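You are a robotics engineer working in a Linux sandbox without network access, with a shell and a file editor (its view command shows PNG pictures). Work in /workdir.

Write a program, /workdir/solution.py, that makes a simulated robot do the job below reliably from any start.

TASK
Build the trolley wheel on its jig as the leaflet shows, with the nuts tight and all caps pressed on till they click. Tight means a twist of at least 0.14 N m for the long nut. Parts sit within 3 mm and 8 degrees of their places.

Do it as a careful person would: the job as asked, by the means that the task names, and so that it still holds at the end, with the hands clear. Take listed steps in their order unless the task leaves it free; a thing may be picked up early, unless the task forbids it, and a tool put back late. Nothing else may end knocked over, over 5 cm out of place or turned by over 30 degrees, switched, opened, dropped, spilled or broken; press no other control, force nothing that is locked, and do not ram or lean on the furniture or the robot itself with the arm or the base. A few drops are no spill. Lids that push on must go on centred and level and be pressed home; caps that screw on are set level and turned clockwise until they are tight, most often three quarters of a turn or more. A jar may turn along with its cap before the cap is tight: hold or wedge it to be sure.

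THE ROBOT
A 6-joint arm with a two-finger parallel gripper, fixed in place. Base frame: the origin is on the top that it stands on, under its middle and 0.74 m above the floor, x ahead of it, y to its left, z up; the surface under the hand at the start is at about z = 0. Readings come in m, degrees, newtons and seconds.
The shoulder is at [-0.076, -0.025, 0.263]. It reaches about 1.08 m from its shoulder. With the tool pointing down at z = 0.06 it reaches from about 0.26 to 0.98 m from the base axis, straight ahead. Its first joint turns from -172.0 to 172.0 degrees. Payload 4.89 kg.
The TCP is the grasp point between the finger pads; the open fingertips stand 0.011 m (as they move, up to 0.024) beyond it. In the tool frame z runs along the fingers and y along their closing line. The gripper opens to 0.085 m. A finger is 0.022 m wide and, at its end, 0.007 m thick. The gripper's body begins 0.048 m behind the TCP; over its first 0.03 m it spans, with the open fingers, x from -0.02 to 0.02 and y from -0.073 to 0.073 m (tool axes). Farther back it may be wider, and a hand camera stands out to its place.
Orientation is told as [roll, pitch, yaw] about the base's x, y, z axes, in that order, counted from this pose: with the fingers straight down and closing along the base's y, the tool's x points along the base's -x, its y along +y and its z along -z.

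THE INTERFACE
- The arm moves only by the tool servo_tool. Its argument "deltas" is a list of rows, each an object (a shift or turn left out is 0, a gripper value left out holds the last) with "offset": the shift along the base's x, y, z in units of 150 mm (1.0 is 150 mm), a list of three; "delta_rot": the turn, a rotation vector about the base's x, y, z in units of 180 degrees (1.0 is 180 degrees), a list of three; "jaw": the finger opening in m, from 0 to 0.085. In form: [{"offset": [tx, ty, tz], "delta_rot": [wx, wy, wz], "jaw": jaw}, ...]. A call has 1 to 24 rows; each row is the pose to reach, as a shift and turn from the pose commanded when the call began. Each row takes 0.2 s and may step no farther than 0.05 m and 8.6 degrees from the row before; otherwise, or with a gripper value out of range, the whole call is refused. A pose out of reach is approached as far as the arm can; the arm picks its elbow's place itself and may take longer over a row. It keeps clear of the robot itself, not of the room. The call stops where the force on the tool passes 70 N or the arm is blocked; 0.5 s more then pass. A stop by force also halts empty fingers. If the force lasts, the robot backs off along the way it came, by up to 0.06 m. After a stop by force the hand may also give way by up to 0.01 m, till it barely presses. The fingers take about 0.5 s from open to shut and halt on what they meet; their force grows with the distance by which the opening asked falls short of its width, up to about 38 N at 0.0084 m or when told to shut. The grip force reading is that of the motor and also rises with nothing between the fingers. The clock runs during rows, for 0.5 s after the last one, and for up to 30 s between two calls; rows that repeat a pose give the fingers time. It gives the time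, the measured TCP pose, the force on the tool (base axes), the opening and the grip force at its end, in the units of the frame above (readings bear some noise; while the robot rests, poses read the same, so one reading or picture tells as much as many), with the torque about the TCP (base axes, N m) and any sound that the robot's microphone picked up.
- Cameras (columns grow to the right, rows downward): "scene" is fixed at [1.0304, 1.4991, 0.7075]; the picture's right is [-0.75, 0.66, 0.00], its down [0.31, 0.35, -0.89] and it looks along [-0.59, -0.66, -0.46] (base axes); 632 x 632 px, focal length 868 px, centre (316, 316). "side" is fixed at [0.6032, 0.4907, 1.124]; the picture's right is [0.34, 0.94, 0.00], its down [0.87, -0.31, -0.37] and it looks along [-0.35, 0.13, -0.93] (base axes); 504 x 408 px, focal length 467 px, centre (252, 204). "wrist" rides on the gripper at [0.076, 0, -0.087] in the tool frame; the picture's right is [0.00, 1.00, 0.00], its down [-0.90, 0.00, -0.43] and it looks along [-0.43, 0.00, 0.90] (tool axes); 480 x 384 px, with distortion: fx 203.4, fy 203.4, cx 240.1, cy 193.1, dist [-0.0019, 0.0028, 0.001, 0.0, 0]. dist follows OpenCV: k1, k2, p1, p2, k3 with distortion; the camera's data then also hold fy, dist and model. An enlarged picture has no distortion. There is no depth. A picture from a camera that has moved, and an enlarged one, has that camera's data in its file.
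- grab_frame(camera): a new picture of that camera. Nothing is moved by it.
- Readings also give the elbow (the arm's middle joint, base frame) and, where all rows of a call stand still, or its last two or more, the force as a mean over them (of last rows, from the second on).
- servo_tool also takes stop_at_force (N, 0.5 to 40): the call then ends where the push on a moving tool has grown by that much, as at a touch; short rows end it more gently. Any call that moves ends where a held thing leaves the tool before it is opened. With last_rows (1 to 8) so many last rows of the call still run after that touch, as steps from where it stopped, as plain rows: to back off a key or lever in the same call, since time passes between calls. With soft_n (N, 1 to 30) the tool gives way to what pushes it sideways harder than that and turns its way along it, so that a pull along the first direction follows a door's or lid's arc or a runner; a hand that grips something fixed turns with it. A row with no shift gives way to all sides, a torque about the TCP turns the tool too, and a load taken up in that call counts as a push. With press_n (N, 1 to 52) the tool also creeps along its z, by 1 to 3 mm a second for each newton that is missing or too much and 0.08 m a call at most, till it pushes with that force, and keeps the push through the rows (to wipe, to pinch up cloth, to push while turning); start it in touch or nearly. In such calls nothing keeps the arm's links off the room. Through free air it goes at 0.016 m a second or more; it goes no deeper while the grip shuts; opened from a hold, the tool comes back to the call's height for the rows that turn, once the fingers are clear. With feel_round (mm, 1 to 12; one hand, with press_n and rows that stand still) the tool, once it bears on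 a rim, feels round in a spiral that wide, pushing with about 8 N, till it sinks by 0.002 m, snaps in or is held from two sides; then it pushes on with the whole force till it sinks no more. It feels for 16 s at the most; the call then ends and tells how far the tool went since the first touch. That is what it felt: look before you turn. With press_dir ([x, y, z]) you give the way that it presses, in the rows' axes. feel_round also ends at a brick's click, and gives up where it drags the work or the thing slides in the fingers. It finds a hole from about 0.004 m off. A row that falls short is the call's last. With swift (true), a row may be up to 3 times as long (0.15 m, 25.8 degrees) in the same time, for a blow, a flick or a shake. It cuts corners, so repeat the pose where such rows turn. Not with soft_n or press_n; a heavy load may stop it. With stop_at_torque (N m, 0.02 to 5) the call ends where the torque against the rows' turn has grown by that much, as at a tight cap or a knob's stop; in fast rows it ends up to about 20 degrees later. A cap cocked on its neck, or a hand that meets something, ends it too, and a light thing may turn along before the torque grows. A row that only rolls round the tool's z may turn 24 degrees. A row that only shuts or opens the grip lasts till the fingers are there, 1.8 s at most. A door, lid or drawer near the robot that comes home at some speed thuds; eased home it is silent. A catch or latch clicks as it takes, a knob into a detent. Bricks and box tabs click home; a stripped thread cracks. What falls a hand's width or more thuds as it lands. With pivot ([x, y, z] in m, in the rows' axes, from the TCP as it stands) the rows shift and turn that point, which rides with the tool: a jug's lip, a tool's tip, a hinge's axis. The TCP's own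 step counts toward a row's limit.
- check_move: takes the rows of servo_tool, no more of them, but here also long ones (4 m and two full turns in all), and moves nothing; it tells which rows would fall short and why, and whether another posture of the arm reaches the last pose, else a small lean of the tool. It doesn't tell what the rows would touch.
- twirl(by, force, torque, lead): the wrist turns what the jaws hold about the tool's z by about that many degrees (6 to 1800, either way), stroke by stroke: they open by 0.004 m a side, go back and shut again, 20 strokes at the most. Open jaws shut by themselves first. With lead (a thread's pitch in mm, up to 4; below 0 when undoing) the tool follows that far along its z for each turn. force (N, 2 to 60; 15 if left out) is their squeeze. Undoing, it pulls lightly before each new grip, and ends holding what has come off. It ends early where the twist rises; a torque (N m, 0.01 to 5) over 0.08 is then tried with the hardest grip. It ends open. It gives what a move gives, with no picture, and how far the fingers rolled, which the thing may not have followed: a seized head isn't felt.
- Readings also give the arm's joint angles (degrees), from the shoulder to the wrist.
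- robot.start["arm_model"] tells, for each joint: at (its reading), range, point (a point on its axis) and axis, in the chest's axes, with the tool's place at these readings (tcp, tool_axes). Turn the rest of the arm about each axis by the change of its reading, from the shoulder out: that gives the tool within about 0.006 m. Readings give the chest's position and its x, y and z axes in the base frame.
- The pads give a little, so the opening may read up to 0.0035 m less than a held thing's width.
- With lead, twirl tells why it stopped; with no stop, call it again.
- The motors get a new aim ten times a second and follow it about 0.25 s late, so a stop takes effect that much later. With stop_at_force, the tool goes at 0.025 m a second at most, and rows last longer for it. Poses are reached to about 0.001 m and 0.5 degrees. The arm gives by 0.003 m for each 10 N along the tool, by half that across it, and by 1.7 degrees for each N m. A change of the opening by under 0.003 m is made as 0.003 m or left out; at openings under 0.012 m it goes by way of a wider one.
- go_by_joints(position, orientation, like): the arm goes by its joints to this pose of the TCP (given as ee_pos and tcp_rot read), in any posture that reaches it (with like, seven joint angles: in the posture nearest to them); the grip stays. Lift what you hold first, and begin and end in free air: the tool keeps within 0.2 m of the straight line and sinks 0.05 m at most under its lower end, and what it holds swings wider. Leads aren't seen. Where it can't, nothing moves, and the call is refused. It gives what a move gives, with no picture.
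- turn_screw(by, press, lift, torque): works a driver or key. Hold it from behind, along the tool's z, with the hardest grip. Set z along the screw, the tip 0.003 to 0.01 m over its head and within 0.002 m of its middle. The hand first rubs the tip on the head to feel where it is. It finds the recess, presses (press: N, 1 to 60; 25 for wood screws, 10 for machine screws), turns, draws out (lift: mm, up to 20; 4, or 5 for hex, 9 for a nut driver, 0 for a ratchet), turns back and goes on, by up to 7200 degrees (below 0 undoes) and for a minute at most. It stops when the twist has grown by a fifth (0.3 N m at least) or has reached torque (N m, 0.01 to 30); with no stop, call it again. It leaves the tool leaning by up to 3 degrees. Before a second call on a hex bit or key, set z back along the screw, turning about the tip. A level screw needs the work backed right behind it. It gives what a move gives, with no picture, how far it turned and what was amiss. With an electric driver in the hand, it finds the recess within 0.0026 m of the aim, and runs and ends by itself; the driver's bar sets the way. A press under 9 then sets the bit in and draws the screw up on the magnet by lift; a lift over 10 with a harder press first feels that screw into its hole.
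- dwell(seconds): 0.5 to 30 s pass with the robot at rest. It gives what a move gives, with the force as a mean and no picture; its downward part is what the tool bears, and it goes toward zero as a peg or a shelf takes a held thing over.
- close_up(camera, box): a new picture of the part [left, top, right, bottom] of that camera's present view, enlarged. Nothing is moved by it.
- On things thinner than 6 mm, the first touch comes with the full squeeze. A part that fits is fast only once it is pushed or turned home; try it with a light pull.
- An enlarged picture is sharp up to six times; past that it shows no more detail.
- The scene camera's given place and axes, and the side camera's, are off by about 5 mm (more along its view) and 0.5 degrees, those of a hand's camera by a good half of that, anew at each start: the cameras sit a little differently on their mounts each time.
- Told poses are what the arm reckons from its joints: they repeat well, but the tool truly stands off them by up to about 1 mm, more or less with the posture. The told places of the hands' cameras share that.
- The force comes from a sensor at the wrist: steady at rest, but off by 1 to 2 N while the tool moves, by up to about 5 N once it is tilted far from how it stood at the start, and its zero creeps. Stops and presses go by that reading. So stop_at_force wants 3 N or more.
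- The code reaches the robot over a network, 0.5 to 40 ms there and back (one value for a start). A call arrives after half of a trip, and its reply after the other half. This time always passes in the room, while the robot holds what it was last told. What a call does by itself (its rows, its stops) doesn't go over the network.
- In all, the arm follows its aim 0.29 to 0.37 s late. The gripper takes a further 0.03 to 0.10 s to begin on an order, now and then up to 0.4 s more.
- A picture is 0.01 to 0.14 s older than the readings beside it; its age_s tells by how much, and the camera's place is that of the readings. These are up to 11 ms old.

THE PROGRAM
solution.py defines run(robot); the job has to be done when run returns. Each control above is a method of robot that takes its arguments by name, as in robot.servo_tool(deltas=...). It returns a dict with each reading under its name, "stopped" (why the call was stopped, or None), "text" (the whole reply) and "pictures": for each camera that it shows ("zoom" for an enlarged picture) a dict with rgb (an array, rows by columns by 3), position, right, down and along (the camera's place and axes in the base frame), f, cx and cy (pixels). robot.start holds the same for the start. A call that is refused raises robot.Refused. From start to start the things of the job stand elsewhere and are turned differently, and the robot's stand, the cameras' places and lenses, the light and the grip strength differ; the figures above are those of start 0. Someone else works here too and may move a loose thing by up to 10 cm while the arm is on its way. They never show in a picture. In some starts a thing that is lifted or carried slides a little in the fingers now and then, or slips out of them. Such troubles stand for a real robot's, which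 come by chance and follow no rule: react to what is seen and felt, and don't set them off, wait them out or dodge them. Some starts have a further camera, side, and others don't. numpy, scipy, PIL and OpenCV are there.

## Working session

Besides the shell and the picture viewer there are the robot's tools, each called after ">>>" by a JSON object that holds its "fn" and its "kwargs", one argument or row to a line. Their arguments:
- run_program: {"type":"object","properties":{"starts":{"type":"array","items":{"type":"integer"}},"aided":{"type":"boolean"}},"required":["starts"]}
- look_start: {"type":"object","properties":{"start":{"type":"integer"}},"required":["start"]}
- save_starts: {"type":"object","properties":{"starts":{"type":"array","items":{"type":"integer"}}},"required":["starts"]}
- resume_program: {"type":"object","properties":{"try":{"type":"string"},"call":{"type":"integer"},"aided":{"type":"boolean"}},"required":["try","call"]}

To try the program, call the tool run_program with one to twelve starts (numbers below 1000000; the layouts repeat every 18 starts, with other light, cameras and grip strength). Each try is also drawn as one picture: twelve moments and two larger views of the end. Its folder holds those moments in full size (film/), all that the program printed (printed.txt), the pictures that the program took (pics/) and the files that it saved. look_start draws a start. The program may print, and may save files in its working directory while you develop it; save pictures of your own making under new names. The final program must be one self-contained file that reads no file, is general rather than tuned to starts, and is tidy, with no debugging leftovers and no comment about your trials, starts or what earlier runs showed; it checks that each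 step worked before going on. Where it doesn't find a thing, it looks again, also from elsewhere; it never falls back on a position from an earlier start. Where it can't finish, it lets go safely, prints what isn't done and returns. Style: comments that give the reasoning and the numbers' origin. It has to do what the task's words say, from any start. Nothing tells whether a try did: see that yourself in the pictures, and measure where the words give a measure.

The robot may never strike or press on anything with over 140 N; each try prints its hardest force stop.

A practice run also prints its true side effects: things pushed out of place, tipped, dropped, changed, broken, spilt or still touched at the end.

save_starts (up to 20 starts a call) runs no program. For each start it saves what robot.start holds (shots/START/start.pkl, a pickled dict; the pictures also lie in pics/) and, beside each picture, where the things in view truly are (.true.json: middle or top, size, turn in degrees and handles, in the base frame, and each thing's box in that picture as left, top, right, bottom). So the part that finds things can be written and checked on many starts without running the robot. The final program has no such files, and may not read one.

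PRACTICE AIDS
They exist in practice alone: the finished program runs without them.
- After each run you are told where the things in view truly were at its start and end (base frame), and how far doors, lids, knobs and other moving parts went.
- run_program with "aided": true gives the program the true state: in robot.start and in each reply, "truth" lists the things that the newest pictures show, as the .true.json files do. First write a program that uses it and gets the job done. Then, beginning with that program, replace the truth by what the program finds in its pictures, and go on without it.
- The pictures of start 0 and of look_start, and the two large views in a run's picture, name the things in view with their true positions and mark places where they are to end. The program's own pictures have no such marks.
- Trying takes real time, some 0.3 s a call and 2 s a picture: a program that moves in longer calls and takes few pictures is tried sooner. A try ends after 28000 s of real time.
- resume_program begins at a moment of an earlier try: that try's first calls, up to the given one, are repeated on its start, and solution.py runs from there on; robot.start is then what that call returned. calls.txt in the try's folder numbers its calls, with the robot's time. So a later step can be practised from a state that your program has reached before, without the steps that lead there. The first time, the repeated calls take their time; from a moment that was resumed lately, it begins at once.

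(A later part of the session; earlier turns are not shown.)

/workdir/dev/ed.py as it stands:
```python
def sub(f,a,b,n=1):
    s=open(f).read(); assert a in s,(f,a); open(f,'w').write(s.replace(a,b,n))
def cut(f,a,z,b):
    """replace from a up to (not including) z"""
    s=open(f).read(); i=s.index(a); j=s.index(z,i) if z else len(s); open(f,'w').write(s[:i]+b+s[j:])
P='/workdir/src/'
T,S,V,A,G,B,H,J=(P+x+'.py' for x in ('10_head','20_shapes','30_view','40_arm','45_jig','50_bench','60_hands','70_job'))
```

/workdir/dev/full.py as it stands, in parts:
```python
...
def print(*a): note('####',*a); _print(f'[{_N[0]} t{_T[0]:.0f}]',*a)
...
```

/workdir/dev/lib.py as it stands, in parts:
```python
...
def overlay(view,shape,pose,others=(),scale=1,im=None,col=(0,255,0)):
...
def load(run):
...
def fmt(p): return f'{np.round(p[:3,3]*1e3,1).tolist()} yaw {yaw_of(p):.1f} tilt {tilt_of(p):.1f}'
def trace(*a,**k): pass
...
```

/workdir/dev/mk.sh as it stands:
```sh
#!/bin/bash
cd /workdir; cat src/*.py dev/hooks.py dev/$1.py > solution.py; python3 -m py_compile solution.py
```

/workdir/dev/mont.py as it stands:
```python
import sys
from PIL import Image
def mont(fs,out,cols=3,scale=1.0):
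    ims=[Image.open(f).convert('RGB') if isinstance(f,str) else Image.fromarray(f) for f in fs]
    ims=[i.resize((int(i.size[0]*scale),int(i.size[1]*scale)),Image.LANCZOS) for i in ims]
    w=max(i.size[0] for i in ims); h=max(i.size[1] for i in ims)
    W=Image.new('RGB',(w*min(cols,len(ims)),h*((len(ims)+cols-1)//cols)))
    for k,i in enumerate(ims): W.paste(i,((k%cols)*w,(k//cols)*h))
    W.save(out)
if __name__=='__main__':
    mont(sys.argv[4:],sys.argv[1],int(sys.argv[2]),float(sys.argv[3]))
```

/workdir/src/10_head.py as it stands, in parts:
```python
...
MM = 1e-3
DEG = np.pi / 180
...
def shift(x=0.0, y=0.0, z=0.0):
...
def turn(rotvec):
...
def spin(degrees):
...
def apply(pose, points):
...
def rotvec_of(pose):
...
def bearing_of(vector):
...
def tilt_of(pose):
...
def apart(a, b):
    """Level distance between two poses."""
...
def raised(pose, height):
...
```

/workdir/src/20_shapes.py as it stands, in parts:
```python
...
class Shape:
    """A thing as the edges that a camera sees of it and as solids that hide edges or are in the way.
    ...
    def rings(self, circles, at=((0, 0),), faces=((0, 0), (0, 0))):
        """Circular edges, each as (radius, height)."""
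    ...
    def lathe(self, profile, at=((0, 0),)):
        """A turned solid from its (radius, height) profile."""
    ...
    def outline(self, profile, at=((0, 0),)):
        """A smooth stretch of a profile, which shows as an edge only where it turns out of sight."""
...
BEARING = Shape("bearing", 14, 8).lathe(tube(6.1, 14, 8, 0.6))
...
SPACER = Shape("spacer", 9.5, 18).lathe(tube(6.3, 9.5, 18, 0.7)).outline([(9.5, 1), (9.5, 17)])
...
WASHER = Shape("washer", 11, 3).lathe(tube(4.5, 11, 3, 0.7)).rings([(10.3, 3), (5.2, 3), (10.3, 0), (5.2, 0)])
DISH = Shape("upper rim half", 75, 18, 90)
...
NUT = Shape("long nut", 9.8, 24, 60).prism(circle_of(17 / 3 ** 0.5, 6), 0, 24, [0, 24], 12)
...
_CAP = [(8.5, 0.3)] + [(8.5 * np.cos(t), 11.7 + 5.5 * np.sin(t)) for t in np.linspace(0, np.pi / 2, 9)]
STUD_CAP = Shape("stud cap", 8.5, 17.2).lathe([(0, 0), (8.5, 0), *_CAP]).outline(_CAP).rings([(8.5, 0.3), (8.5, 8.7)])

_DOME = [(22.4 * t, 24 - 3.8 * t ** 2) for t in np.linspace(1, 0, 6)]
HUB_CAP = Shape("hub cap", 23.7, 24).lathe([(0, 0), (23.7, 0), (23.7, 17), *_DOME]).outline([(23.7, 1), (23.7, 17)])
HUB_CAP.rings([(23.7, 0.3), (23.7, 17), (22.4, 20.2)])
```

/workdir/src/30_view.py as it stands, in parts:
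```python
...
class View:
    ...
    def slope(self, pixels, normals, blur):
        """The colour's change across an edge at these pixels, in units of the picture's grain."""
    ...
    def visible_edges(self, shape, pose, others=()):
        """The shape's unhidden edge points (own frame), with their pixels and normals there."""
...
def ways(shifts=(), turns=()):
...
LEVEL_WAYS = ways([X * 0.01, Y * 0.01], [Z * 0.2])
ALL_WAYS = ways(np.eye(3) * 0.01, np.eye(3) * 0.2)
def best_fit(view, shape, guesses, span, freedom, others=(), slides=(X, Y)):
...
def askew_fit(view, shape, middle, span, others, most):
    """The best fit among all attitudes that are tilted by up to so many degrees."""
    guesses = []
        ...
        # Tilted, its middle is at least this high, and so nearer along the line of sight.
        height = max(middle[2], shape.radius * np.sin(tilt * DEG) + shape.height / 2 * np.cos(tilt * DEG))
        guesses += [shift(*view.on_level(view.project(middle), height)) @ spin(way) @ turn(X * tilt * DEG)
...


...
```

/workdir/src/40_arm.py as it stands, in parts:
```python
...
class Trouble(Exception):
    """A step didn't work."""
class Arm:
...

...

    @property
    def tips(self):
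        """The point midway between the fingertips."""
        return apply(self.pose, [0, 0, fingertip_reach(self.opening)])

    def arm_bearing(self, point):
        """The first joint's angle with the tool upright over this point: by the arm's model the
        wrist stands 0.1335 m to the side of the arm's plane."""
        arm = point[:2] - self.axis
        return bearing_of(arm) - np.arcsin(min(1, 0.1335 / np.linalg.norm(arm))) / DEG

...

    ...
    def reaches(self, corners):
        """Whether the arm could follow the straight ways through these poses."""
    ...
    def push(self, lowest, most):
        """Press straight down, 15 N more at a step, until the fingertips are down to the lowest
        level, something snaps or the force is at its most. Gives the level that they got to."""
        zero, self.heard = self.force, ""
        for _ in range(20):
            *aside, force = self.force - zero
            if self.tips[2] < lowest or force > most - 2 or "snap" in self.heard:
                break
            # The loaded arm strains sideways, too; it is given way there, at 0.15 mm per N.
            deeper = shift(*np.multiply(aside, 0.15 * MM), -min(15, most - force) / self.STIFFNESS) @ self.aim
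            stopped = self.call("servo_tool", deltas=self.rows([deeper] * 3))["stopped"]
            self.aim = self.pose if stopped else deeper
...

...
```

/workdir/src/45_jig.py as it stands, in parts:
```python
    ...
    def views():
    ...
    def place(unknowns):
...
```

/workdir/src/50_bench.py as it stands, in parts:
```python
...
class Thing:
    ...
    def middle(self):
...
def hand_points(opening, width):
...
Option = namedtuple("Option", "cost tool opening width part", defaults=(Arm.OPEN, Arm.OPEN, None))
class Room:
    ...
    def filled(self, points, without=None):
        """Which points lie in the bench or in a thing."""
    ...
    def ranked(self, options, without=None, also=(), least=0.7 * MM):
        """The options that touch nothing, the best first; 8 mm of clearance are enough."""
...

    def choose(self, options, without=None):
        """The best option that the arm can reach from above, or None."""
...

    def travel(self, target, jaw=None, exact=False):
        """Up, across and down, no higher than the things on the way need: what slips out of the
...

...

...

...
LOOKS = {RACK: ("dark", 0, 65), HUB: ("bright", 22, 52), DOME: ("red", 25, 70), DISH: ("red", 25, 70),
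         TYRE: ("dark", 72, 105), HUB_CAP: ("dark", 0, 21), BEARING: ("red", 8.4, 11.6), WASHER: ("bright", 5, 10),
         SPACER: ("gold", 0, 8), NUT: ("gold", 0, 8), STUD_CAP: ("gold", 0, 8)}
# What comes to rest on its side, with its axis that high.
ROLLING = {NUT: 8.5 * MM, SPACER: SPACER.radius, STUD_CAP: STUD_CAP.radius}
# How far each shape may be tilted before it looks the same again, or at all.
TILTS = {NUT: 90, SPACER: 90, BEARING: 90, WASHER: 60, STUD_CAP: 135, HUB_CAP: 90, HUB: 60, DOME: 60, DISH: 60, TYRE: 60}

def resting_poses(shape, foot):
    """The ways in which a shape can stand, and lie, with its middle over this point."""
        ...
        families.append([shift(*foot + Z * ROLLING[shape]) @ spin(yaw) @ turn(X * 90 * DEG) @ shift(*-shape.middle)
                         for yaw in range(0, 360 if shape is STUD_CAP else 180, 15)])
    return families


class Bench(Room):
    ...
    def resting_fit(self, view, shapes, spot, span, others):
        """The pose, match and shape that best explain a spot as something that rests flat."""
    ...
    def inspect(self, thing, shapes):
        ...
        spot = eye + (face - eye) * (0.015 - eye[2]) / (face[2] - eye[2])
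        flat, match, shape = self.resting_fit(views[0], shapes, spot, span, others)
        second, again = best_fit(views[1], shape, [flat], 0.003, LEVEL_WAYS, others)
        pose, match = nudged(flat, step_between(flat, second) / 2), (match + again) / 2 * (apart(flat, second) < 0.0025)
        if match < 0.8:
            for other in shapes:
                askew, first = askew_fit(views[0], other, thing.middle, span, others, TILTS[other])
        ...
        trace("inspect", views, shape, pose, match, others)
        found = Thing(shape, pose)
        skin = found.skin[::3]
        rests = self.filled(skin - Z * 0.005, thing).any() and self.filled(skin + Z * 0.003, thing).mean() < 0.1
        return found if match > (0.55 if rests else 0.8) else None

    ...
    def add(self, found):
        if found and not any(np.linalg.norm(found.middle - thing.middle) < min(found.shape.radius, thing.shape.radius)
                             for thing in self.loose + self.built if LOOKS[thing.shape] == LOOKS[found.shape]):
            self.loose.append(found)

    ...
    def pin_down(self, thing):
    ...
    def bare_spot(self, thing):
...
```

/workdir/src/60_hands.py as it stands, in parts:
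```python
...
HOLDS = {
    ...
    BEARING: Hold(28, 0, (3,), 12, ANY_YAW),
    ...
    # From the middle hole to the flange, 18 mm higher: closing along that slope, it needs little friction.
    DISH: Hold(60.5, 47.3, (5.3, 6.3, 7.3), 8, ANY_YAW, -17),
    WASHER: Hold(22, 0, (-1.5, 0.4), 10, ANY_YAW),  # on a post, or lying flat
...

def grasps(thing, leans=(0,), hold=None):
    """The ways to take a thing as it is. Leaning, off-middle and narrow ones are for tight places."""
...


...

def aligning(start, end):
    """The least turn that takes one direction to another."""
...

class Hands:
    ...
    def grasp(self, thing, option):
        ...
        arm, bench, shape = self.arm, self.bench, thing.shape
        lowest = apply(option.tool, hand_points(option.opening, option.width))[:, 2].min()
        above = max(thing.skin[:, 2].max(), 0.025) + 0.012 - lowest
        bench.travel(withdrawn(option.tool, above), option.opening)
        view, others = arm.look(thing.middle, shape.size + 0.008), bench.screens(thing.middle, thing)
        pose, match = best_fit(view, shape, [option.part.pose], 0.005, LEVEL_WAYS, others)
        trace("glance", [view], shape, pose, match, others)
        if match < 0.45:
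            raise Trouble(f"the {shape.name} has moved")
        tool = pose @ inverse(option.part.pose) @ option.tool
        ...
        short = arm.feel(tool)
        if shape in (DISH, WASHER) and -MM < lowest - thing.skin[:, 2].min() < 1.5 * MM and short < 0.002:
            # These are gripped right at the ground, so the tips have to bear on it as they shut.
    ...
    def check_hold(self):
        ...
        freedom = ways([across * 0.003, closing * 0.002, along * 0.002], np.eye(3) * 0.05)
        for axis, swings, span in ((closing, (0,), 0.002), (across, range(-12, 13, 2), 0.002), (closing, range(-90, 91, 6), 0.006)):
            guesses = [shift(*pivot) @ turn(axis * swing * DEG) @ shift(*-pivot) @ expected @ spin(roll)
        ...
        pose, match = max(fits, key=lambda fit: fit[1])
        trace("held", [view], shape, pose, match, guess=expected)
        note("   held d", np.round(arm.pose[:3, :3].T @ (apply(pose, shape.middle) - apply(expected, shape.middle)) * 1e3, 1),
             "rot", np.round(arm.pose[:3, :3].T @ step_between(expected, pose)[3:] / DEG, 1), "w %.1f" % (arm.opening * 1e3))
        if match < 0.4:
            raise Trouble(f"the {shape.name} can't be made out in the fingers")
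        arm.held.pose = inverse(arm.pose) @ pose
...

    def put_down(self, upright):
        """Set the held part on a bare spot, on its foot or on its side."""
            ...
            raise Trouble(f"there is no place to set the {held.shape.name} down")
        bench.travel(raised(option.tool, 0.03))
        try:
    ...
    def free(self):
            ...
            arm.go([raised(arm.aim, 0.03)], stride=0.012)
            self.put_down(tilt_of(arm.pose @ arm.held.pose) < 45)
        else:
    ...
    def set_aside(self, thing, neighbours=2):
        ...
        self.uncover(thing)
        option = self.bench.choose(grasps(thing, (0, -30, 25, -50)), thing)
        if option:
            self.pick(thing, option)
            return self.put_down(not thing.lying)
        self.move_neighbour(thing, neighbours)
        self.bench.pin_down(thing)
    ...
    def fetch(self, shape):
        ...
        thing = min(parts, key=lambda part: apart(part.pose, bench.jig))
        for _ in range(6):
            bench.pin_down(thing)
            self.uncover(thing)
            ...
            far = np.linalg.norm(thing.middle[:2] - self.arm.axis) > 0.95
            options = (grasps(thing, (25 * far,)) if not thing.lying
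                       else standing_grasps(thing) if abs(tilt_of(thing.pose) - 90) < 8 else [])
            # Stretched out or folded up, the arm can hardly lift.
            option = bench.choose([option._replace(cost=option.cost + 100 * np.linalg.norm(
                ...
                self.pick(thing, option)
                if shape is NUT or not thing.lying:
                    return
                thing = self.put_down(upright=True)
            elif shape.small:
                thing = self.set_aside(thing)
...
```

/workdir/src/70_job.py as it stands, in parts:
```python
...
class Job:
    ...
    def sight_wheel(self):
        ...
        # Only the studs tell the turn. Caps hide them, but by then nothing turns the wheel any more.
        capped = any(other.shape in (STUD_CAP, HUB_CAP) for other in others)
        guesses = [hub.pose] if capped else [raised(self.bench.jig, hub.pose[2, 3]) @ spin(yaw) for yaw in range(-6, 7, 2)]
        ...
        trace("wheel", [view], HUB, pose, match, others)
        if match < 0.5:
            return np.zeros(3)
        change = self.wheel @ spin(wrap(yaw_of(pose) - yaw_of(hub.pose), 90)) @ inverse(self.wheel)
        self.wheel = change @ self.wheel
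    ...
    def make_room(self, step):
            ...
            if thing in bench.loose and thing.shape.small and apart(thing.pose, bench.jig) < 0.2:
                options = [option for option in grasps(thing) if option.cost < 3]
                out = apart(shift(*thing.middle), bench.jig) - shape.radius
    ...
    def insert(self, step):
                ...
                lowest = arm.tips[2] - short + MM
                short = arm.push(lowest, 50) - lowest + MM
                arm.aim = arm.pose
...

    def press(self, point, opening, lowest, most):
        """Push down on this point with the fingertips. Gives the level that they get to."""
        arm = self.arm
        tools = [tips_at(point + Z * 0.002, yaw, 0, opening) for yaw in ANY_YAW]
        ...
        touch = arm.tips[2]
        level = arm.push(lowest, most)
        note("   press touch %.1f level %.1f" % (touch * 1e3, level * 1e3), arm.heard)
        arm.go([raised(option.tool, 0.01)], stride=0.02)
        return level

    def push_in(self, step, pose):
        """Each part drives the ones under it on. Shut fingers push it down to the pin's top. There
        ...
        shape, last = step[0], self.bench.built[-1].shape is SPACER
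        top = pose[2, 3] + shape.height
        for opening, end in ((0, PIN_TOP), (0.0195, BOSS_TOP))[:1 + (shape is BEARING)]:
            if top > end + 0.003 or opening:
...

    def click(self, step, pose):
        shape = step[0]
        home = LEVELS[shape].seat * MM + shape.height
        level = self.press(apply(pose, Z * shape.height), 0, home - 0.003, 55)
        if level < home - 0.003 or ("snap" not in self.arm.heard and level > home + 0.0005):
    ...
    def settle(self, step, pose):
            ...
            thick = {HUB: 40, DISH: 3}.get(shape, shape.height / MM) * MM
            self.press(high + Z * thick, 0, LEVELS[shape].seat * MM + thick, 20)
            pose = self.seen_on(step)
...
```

```bash
cd /workdir/dev && python3 - <<'E'
from ed import *
# shapes
sub(S,"""STUD_CAP = Shape("stud cap", 8.5, 17.2).lathe([(0, 0), (8.5, 0), *_CAP]).outline(_CAP).rings([(8.5, 0.3), (8.5, 8.7)])
""","""STUD_CAP = Shape("stud cap", 8.5, 17.2).lathe([(0, 0), (8.5, 0), *_CAP]).outline(_CAP)
STUD_CAP.rings([(4.3, 0), (8.5, 0.3), (8.5, 8.7)])
""")
sub(S,"HUB_CAP.rings([(23.7, 0.3), (23.7, 17), (22.4, 20.2)])","HUB_CAP.rings([(20.2, 0), (21.2, 0), (23.7, 0.3), (23.7, 17), (22.4, 20.2)])\nCAPS = (STUD_CAP, HUB_CAP)")
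sub(V,"shape.height / 2 * np.cos(tilt * DEG))","shape.height / 2 * abs(np.cos(tilt * DEG)))")
# things
sub(B,'''    @property
    def lying(self):
        return self.shape.small and tilt_of(self.pose) > 45
''','''    @property
    def rest(self):
        """The tilt at which it would come to rest: on its foot, on its side or on its head."""
        return 90 * round(tilt_of(self.pose) / 90) * self.shape.small

    @property
    def flipped(self):
        return Thing(self.shape, self.pose @ shift(z=self.shape.height) @ turn(X * np.pi))
''')
cut(B,"    def choose(self, options, without=None):","    def travel(",'''    def reachable(self, options, without=None, **terms):
        """Those of the ranked options that the arm can reach from above."""
        missed = []
        for option in self.ranked(options, without, **terms):
            if len(missed) < 25 and not any(np.abs(option.tool - tool).max() < 0.02 for tool in missed):
                if self.arm.reaches([raised(option.tool, 0.03), option.tool]):
                    yield option
                else:
                    missed.append(option.tool)

    def choose(self, options, without=None, **terms):
        return next(self.reachable(options, without, **terms), None)

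''')
sub(B,"STUD_CAP: 135, HUB_CAP: 90,","STUD_CAP: 180, HUB_CAP: 180,")
sub(B,"STUD_CAP: STUD_CAP.radius}","STUD_CAP: STUD_CAP.radius, HUB_CAP: HUB_CAP.radius}")
sub(B,"""                         for yaw in range(0, 360 if shape is STUD_CAP else 180, 15)])
""","""                         for yaw in range(0, 360 if shape in CAPS else 180, 15)])
    if shape in CAPS:
        families.append([Thing(shape, shift(*foot)).flipped.pose])
""")
sub(B,"""        flat, match, shape = self.resting_fit(views[0], shapes, spot, span, others)
""","""        flat, match, shape = self.resting_fit(views[0], shapes, spot, span, others)
        if match < 0.8:  # a spot at a picture's rim is farther off
            flat, match, shape = max((flat, match, shape), self.resting_fit(views[0], shapes, spot, 2 * span, others),
                                     key=lambda fit: fit[1])
""")
sub(B,"""        found = Thing(shape, pose)
        skin = found.skin[::3]
""","""        sunk = min(apply(pose, shape.skin)[:, 2].min(), 0)  # depth is the least sure, and the bench sets a limit
        found = Thing(shape, raised(pose, -sunk if sunk > -0.004 else 0))
        skin = found.skin[::3]
""")
sub(B,"""        if found and not any(""","""        \"\"\"Note a loose thing, unless it is known already or is a bearing or the spacer on the pin.\"\"\"
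        if found is None or (found.shape in (BEARING, SPACER) and apart(found.pose, self.jig) < 0.005):
            return
        if not any(""")
sub(B,"""
                             for thing in self.loose + self.built if LOOKS[thing.shape] == LOOKS[found.shape]):""","""
                   for thing in self.loose + self.built if LOOKS[thing.shape] == LOOKS[found.shape]):""")
# grasps
sub(H,"(5.3, 6.3, 7.3)","(5.3, 6.3, 7.3, 8.3, 9.3)")
cut(H,"def grasps(thing","def aligning",'''def grasps(thing, leans=(0,), slides=(0,), hold=None):
    """The ways to take a thing as it is. Leaning, off-middle and narrow ones are for tight places."""
    shape, hold, options = thing.shape, hold or HOLDS[thing.shape], []
    spreads = {hold.spread * MM: 0, hold.spread * MM / 2: 3}
    if thing.rest == 90:
        axis = thing.pose[:3, 2]
        for yaw, lean, slide, depth, spread in product((0, 90, 180, 270), leans, slides, (5, 3, 1), spreads):
            by_ends = yaw % 180 > 0
            width, along = (shape.height, np.cross(Z, axis)) if by_ends else (2 * shape.radius, axis)
            if abs(axis[2]) < 0.2 or not by_ends:
                point = thing.middle + (along * slide - Z * (depth - abs(lean) / 10)) * MM
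                cost = 3 * by_ends + abs(lean) / 8 + abs(slide) / 2 + (5 - depth) ** 2 / 2 + spreads[spread]
                options.append(Option(cost, tips_at(point, bearing_of(axis) + yaw, lean, width), width + spread, width, thing))
        return options
    width = hold.width * MM
    foot, levels = (thing.flipped.pose, (shape.height / MM / 2,)) if thing.rest else (thing.pose, hold.levels)
    for yaw, side, level, spread, lean, slide in product(hold.yaws, {hold.offset, -hold.offset}, levels, spreads,
                                                         (0,) if shape is WASHER else leans, slides):
        # A leaning pad's lower corner has to keep off the ground, so that corner takes the part.
        corner = np.sign(lean) * max(11 - (level - 1) / np.sin(abs(lean) * DEG), 0) if lean else 0
        tool = (foot @ spin(yaw) @ shift(0, side * MM, level * MM) @ turn(-X * np.sign(side) * hold.cant * DEG)
                @ tips_at(np.zeros(3), 0, lean, width) @ shift(x=(slide - corner) * MM))
        if not (lean and slide):
            cost = 5 * levels.index(level) + (180 - tilt_of(tool)) / 6 + abs(slide) / 2 + spreads[spread]
            options.append(Option(cost, tool, width + spread, width, thing))
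    return options


def standing_grasps(thing):
    """The ways to take a lying part so that a quarter turn of the hand stands it on its foot."""
    shape, options = thing.shape, []
    for part, spread in product([thing] if shape in CAPS else [thing, thing.flipped], (12, 6)):
        # The leaning pads' corners stand 5.5 mm below and 9.5 mm beyond the middle of the tips.
        point = apply(part.pose, [0, 0, max(shape.height / 2, 10.7 * MM)]) - Z * min(shape.radius - 7.6 * MM, 5 * MM)
        point[2] = max(point[2], thing.middle[2] - ROLLING.get(shape, shape.radius) + 6.5 * MM)
        width = 2 * shape.radius
        options.append(Option(3 * (spread < 12), tips_at(point, bearing_of(-part.pose[:3, 2]), STANDING_LEAN, width),
                              width + spread * MM, width, part))
    return options


''')
sub(H,"""        lowest = apply(option.tool, hand_points(option.opening, option.width))[:, 2].min()
        above = max(thing.skin[:, 2].max(), 0.025) + 0.012 - lowest
""","""        hand = apply(option.tool, hand_points(option.opening, option.width))
        above = max(thing.skin[:, 2].max(), 0.025) + 0.012 - hand[:, 2].min()
""")
sub(H,"if shape in (DISH, WASHER) and -MM < lowest - thing.skin[:, 2].min() < 1.5 * MM and short < 0.002:",
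"if shape in (DISH, WASHER) and short < 0.002 and bench.filled(hand - Z * 0.002, thing).any():")
cut(H,"        for axis, swings, span in ((closing","        trace(\"held\"",'''        # Against a background of its own colour a wrong attitude may match better by chance: by
        # up to 0.2 for a round cap. So the larger changes start with a handicap.
        for axis, swings, span, handicap in ((closing, (0,), 0.002, 0), (across, range(-12, 13, 2), 0.002, 0.03),
                                             (closing, range(-90, 91, 6), 0.006, 0.2 if shape in CAPS else 0.1)):
            guesses = [shift(*pivot) @ turn(axis * swing * DEG) @ shift(*-pivot) @ expected @ spin(roll)
                       for swing in swings for roll in rolls]
            fits.append((*best_fit(view, shape, guesses, span, freedom, slides=(across, closing)), handicap))
            if fits[-1][1] > 0.7:
                break
        pose, match, _ = max(fits, key=lambda fit: fit[1] - fit[2])
''')
cut(H,"    def put_down(self, upright):","        bench.travel(raised(option.tool, 0.03))",'''    def put_down(self, rest):
        """Set the held part on a bare spot: on its foot (0), its side (90) or its head (180)."""
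        arm, bench, held = self.arm, self.bench, self.arm.held
        spot = bench.bare_spot(Thing(held.shape, arm.pose @ held.pose))
        opening = self.width + 0.008

        def resting(tool):
            axis = (tool @ held.pose)[:3, 2]
            if rest != 90:
                level = aligning(axis, Z * np.cos(rest * DEG))
            elif axis[2] < -0.7:  # off its head, the way round that brings the camera up
                level = aligning(axis, tool[:3, 0] * [1, 1, 0])
            else:  # what lies far askew needn't be quite level; it settles as the fingers open
                level = turn(np.clip(rotvec_of(aligning(axis, axis * [1, 1, 0])), -0.3, 0.3))
            tool = level @ tool
            lowest = min(apply(tool, held.skin)[:, 2].min() - 0.3 * MM,
                         apply(tool, hand_points(opening, self.width))[:, 2].min() - 0.5 * MM)
            return shift(*(spot - apply(tool, held.middle))[:2], -lowest) @ tool

        def handy(option):
            """Whether the leaning hand will get at the lying part, even with the tyre on."""
            part = Thing(held.shape, option.tool @ held.pose)
            return rest != 90 or bench.choose(standing_grasps(part), also=[bench.tyre_room], least=0.005)

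        options = [Option(self.leaning_cost(tool), tool, opening, self.width)
                   for yaw in ANY_YAW for tool in [resting(spin(yaw) @ arm.aim)]]
        option = next(filter(handy, bench.reachable(options)), None) or bench.choose(options)
        if option is None:
            raise Trouble(f"there is no place to set the {held.shape.name} down")
''')
sub(H,"self.put_down(tilt_of(arm.pose @ arm.held.pose) < 45)","self.put_down(Thing(arm.held.shape, arm.pose @ arm.held.pose).rest)")
sub(H,"""        option = self.bench.choose(grasps(thing, (0, -30, 25, -50)), thing)
        if option:
            self.pick(thing, option)
            return self.put_down(not thing.lying)
""","""        hold = HOLDS[thing.shape]
        hold = hold._replace(levels=(*hold.levels, hold.levels[0] + thing.shape.height / MM / 4))
        option = self.bench.choose(grasps(thing, (0, -30, 25, -50), (0, -4, 4, -8, 8), hold), thing)
        if option:
            self.pick(thing, option)
            return self.put_down(thing.rest)
""")
sub(H,"""            options = (grasps(thing, (25 * far,)) if not thing.lying
                       else standing_grasps(thing) if abs(tilt_of(thing.pose) - 90) < 8 else [])
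""","""            if thing.rest == 90:
                options = standing_grasps(thing) if abs(tilt_of(thing.pose) - 90) < 8 else []
            else:
                options = grasps(thing, (STANDING_LEAN if thing.rest else 25 * far,))
""")
sub(H,"""                if shape is NUT or not thing.lying:
                    return
                thing = self.put_down(upright=True)
""","""                if shape is NUT or not thing.rest:
                    return
                thing = self.put_down(thing.rest - 90)
""")
sub(H,"for _ in range(6):\n            bench.pin_down(thing)","for _ in range(8):\n            bench.pin_down(thing)")
sub(J,"other.shape in (STUD_CAP, HUB_CAP) for","other.shape in CAPS for")
sub(J,"options = [option for option in grasps(thing) if option.cost < 3]","options = [option for option in grasps(thing, slides=(0, -4, 4)) if option.cost < 3]")
# pressing
sub(A,"force > most - 2 or","force > most - 8 or")
sub(A,"""        zero, self.heard = self.force, ""
        for _ in range(20):""","""        zero, start, self.heard = self.force, self.aim, ""
        for _ in range(20):""")
sub(A,"""            # The loaded arm strains sideways, too; it is given way there, at 0.15 mm per N.
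            deeper = shift(*np.multiply(aside, 0.15 * MM), -min(15, most - force) / self.STIFFNESS) @ self.aim
""","""            # The loaded arm strains sideways, too; it is given way there, 0.15 mm per N and 1.5 mm in all.
            given = (self.aim - start)[:2, 3]
            give = np.clip(given + np.multiply(aside, 0.15 * MM), -1.5 * MM, 1.5 * MM) - given
            deeper = shift(*give, -min(15, most - force) / self.STIFFNESS) @ self.aim
""")
sub(J,"""    def press(self, point, opening, lowest, most):
        \"\"\"Push down on this point with the fingertips. Gives the level that they get to.\"\"\"
""","""    def press(self, point, opening, lowest, most, enough=0.0):
        \"\"\"Push down on this point with the fingertips, unless they first touch as low as is enough.
        Gives the levels at which they touch and to which they get.\"\"\"
""")
sub(J,"""        level = arm.push(lowest, most)
""","""        level = arm.push(lowest, most) if touch > enough else touch
""")
sub(J,"""        return level

    def push_in""","""        return touch, level

    def push_in""")
cut(J,"        top = pose[2, 3] + shape.height\n","    def click",'''        top, middle = pose[2, 3] + shape.height, self.wheel[:3, 3]
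        if top > PIN_TOP + 0.003 and self.press(middle + Z * top, 0, PIN_TOP + MM, 64)[1] > PIN_TOP + 0.003:
            raise Trouble(f"the {shape.name} didn't go down the pin")
        if shape is SPACER:
            return
        # Half-open fingers yield under the load, so it is a fresh light touch that tells the level.
        enough = BOSS_TOP + (0.001 if last else 0.003)
        for _ in range(4):
            top, _ = self.press(middle + Z * PIN_TOP, 0.0195, BOSS_TOP + (-0.002 if last else MM), 64, enough)
            if top < enough:
                return
        if top > BOSS_TOP + 0.0025:
            raise Trouble("the bearing didn't go all the way in")

''')
sub(J,"level = self.press(apply(pose, Z * shape.height), 0, home - 0.003, 55)","_, level = self.press(apply(pose, Z * shape.height), 0, home - 0.003, 60)")
sub(J,"LEVELS[shape].seat * MM + thick, 20)","LEVELS[shape].seat * MM + thick, 25)")
sub(J,"arm.push(lowest, 50)","arm.push(lowest, 55)")
E
grep -n "lying\|upright" ../src/*.py | cut -c1-140; cd .. && dev/res.sh 038_start3 19 goon; grep -n "^\[345\]" runs/038_start3/moves.txt | head -3 | cut -c1-100; cat dev/goon.py
```

```text
../src/20_shapes.py:74:    def prism(self, polygon, bottom, top, levels=(), uprights=0, count=8):
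../src/20_shapes.py:83:            if uprights:
../src/20_shapes.py:84:                self.line([*a, bottom], [*a, top], uprights)
../src/40_arm.py:44:        """The first joint's angle with the tool upright over this point: by the arm's model the
../src/50_bench.py:81:        """The nearest place where the upright hand has room in height: 0.38 to 0.85 m from the axis."""
../src/60_hands.py:3:# How an upright part is held, in mm: the width between the pads, how far off its axis that is, the
../src/60_hands.py:16:    WASHER: Hold(22, 0, (-1.5, 0.4), 10, ANY_YAW),  # on a post, or lying flat
../src/60_hands.py:22:STANDING_LEAN = 30  # a lying part is taken at this lean and is upright at -60; more and the camera hits the bench
../src/60_hands.py:64:    """The ways to take a lying part so that a quarter turn of the hand stands it on its foot."""
../src/60_hands.py:194:            """Whether the leaning hand will get at the lying part, even with the tyre on."""
=== step 19 hub cap clock 2580 call 1438
1968 3207.2 s servo_tool
876:[345] 2607.7 #1457 servo n=24 [] jaw=None p=[78.0, 540.8, 130.3] r=[0.0, 0.3, -37.6] F=[-0.5, 0.
877:[345] 2608.7 #1458 servo n=1 [] jaw=0.043399999999999994 p=[78.1, 540.8, 130.3] r=[0.0, 0.3, -37
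878:[345] 2609.9 #1459 servo n=3 [] jaw=None p=[78.1, 540.5, 165.6] r=[0.0, 0.3, -37.6] F=[-0.4, -0.
def test(job): job.done=FIRST; job.build()
```

>>> {"fn": "resume_program", "kwargs": {
  "try": "038_start3",
  "call": 1459
}}

```text
start 3: the program ran to its end; ended at 2883 s after 167 calls; force stops 0; side effects: none; picture: runs/039_start3/film.png
truly, at the start (base frame, m): 
truly, at the end (base frame, m): studded hub middle [0.2, 0.45, 0.077], turned -1.0 degrees; sealed bearing middle [0.2, 0.45, 0.056], turned -56.0 degrees; sealed bearing middle [0.2, 0.45, 0.082], turned -35.0 degrees; spacer tube middle [0.2, 0.45, 0.069], turned -35.0 degrees; rim half middle [0.2, 0.45, 0.058], turned 90.0 degrees; rim half middle [0.2, 0.45, 0.076], turned -91.0 degrees; solid tyre middle [0.2, 0.451, 0.067], turned 128.0 degrees; flat washer middle [0.23, 0.418, 0.071], turned -19.0 degrees; flat washer middle [0.169, 0.481, 0.071], turned -20.0 degrees; flat washer middle [0.168, 0.42, 0.071], turned 69.0 degrees; flat washer middle [0.231, 0.481, 0.071], turned 39.0 degrees; long nut middle [0.231, 0.481, 0.085], turned 168.0 degrees; stud cap middle [0.168, 0.419, 0.107], turned 18.0 degrees; long nut middle [0.231, 0.419, 0.085], turned -2.0 degrees; stud cap middle [0.231, 0.481, 0.107], turned 157.0 degrees; long nut middle [0.169, 0.482, 0.085], turned -12.0 degrees
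[2 t2616] Trying again: the hub cap isn't where it was.
[8 t2656] Trying again: the hub cap has moved.
[14 t2694] Trying again: the hub cap has moved.
[20 t2732] Trying again: the hub cap has moved.
[26 t2769] Trying again: the hub cap has moved.
[32 t2807] Trying again: the hub cap has moved.
[38 t2845] Trying again: the hub cap has moved.
[44 t2883] Trying again: the hub cap has moved.
[44 t2883] nt(self,i)
                                                                                 ~~~~~~^^^^^^^^
  File "solution.py", line 1717, in mount
    raise Trouble(f"the {shape.name} couldn't be mounted")
<run_path>.Trouble: the hub cap couldn't be mounted
```

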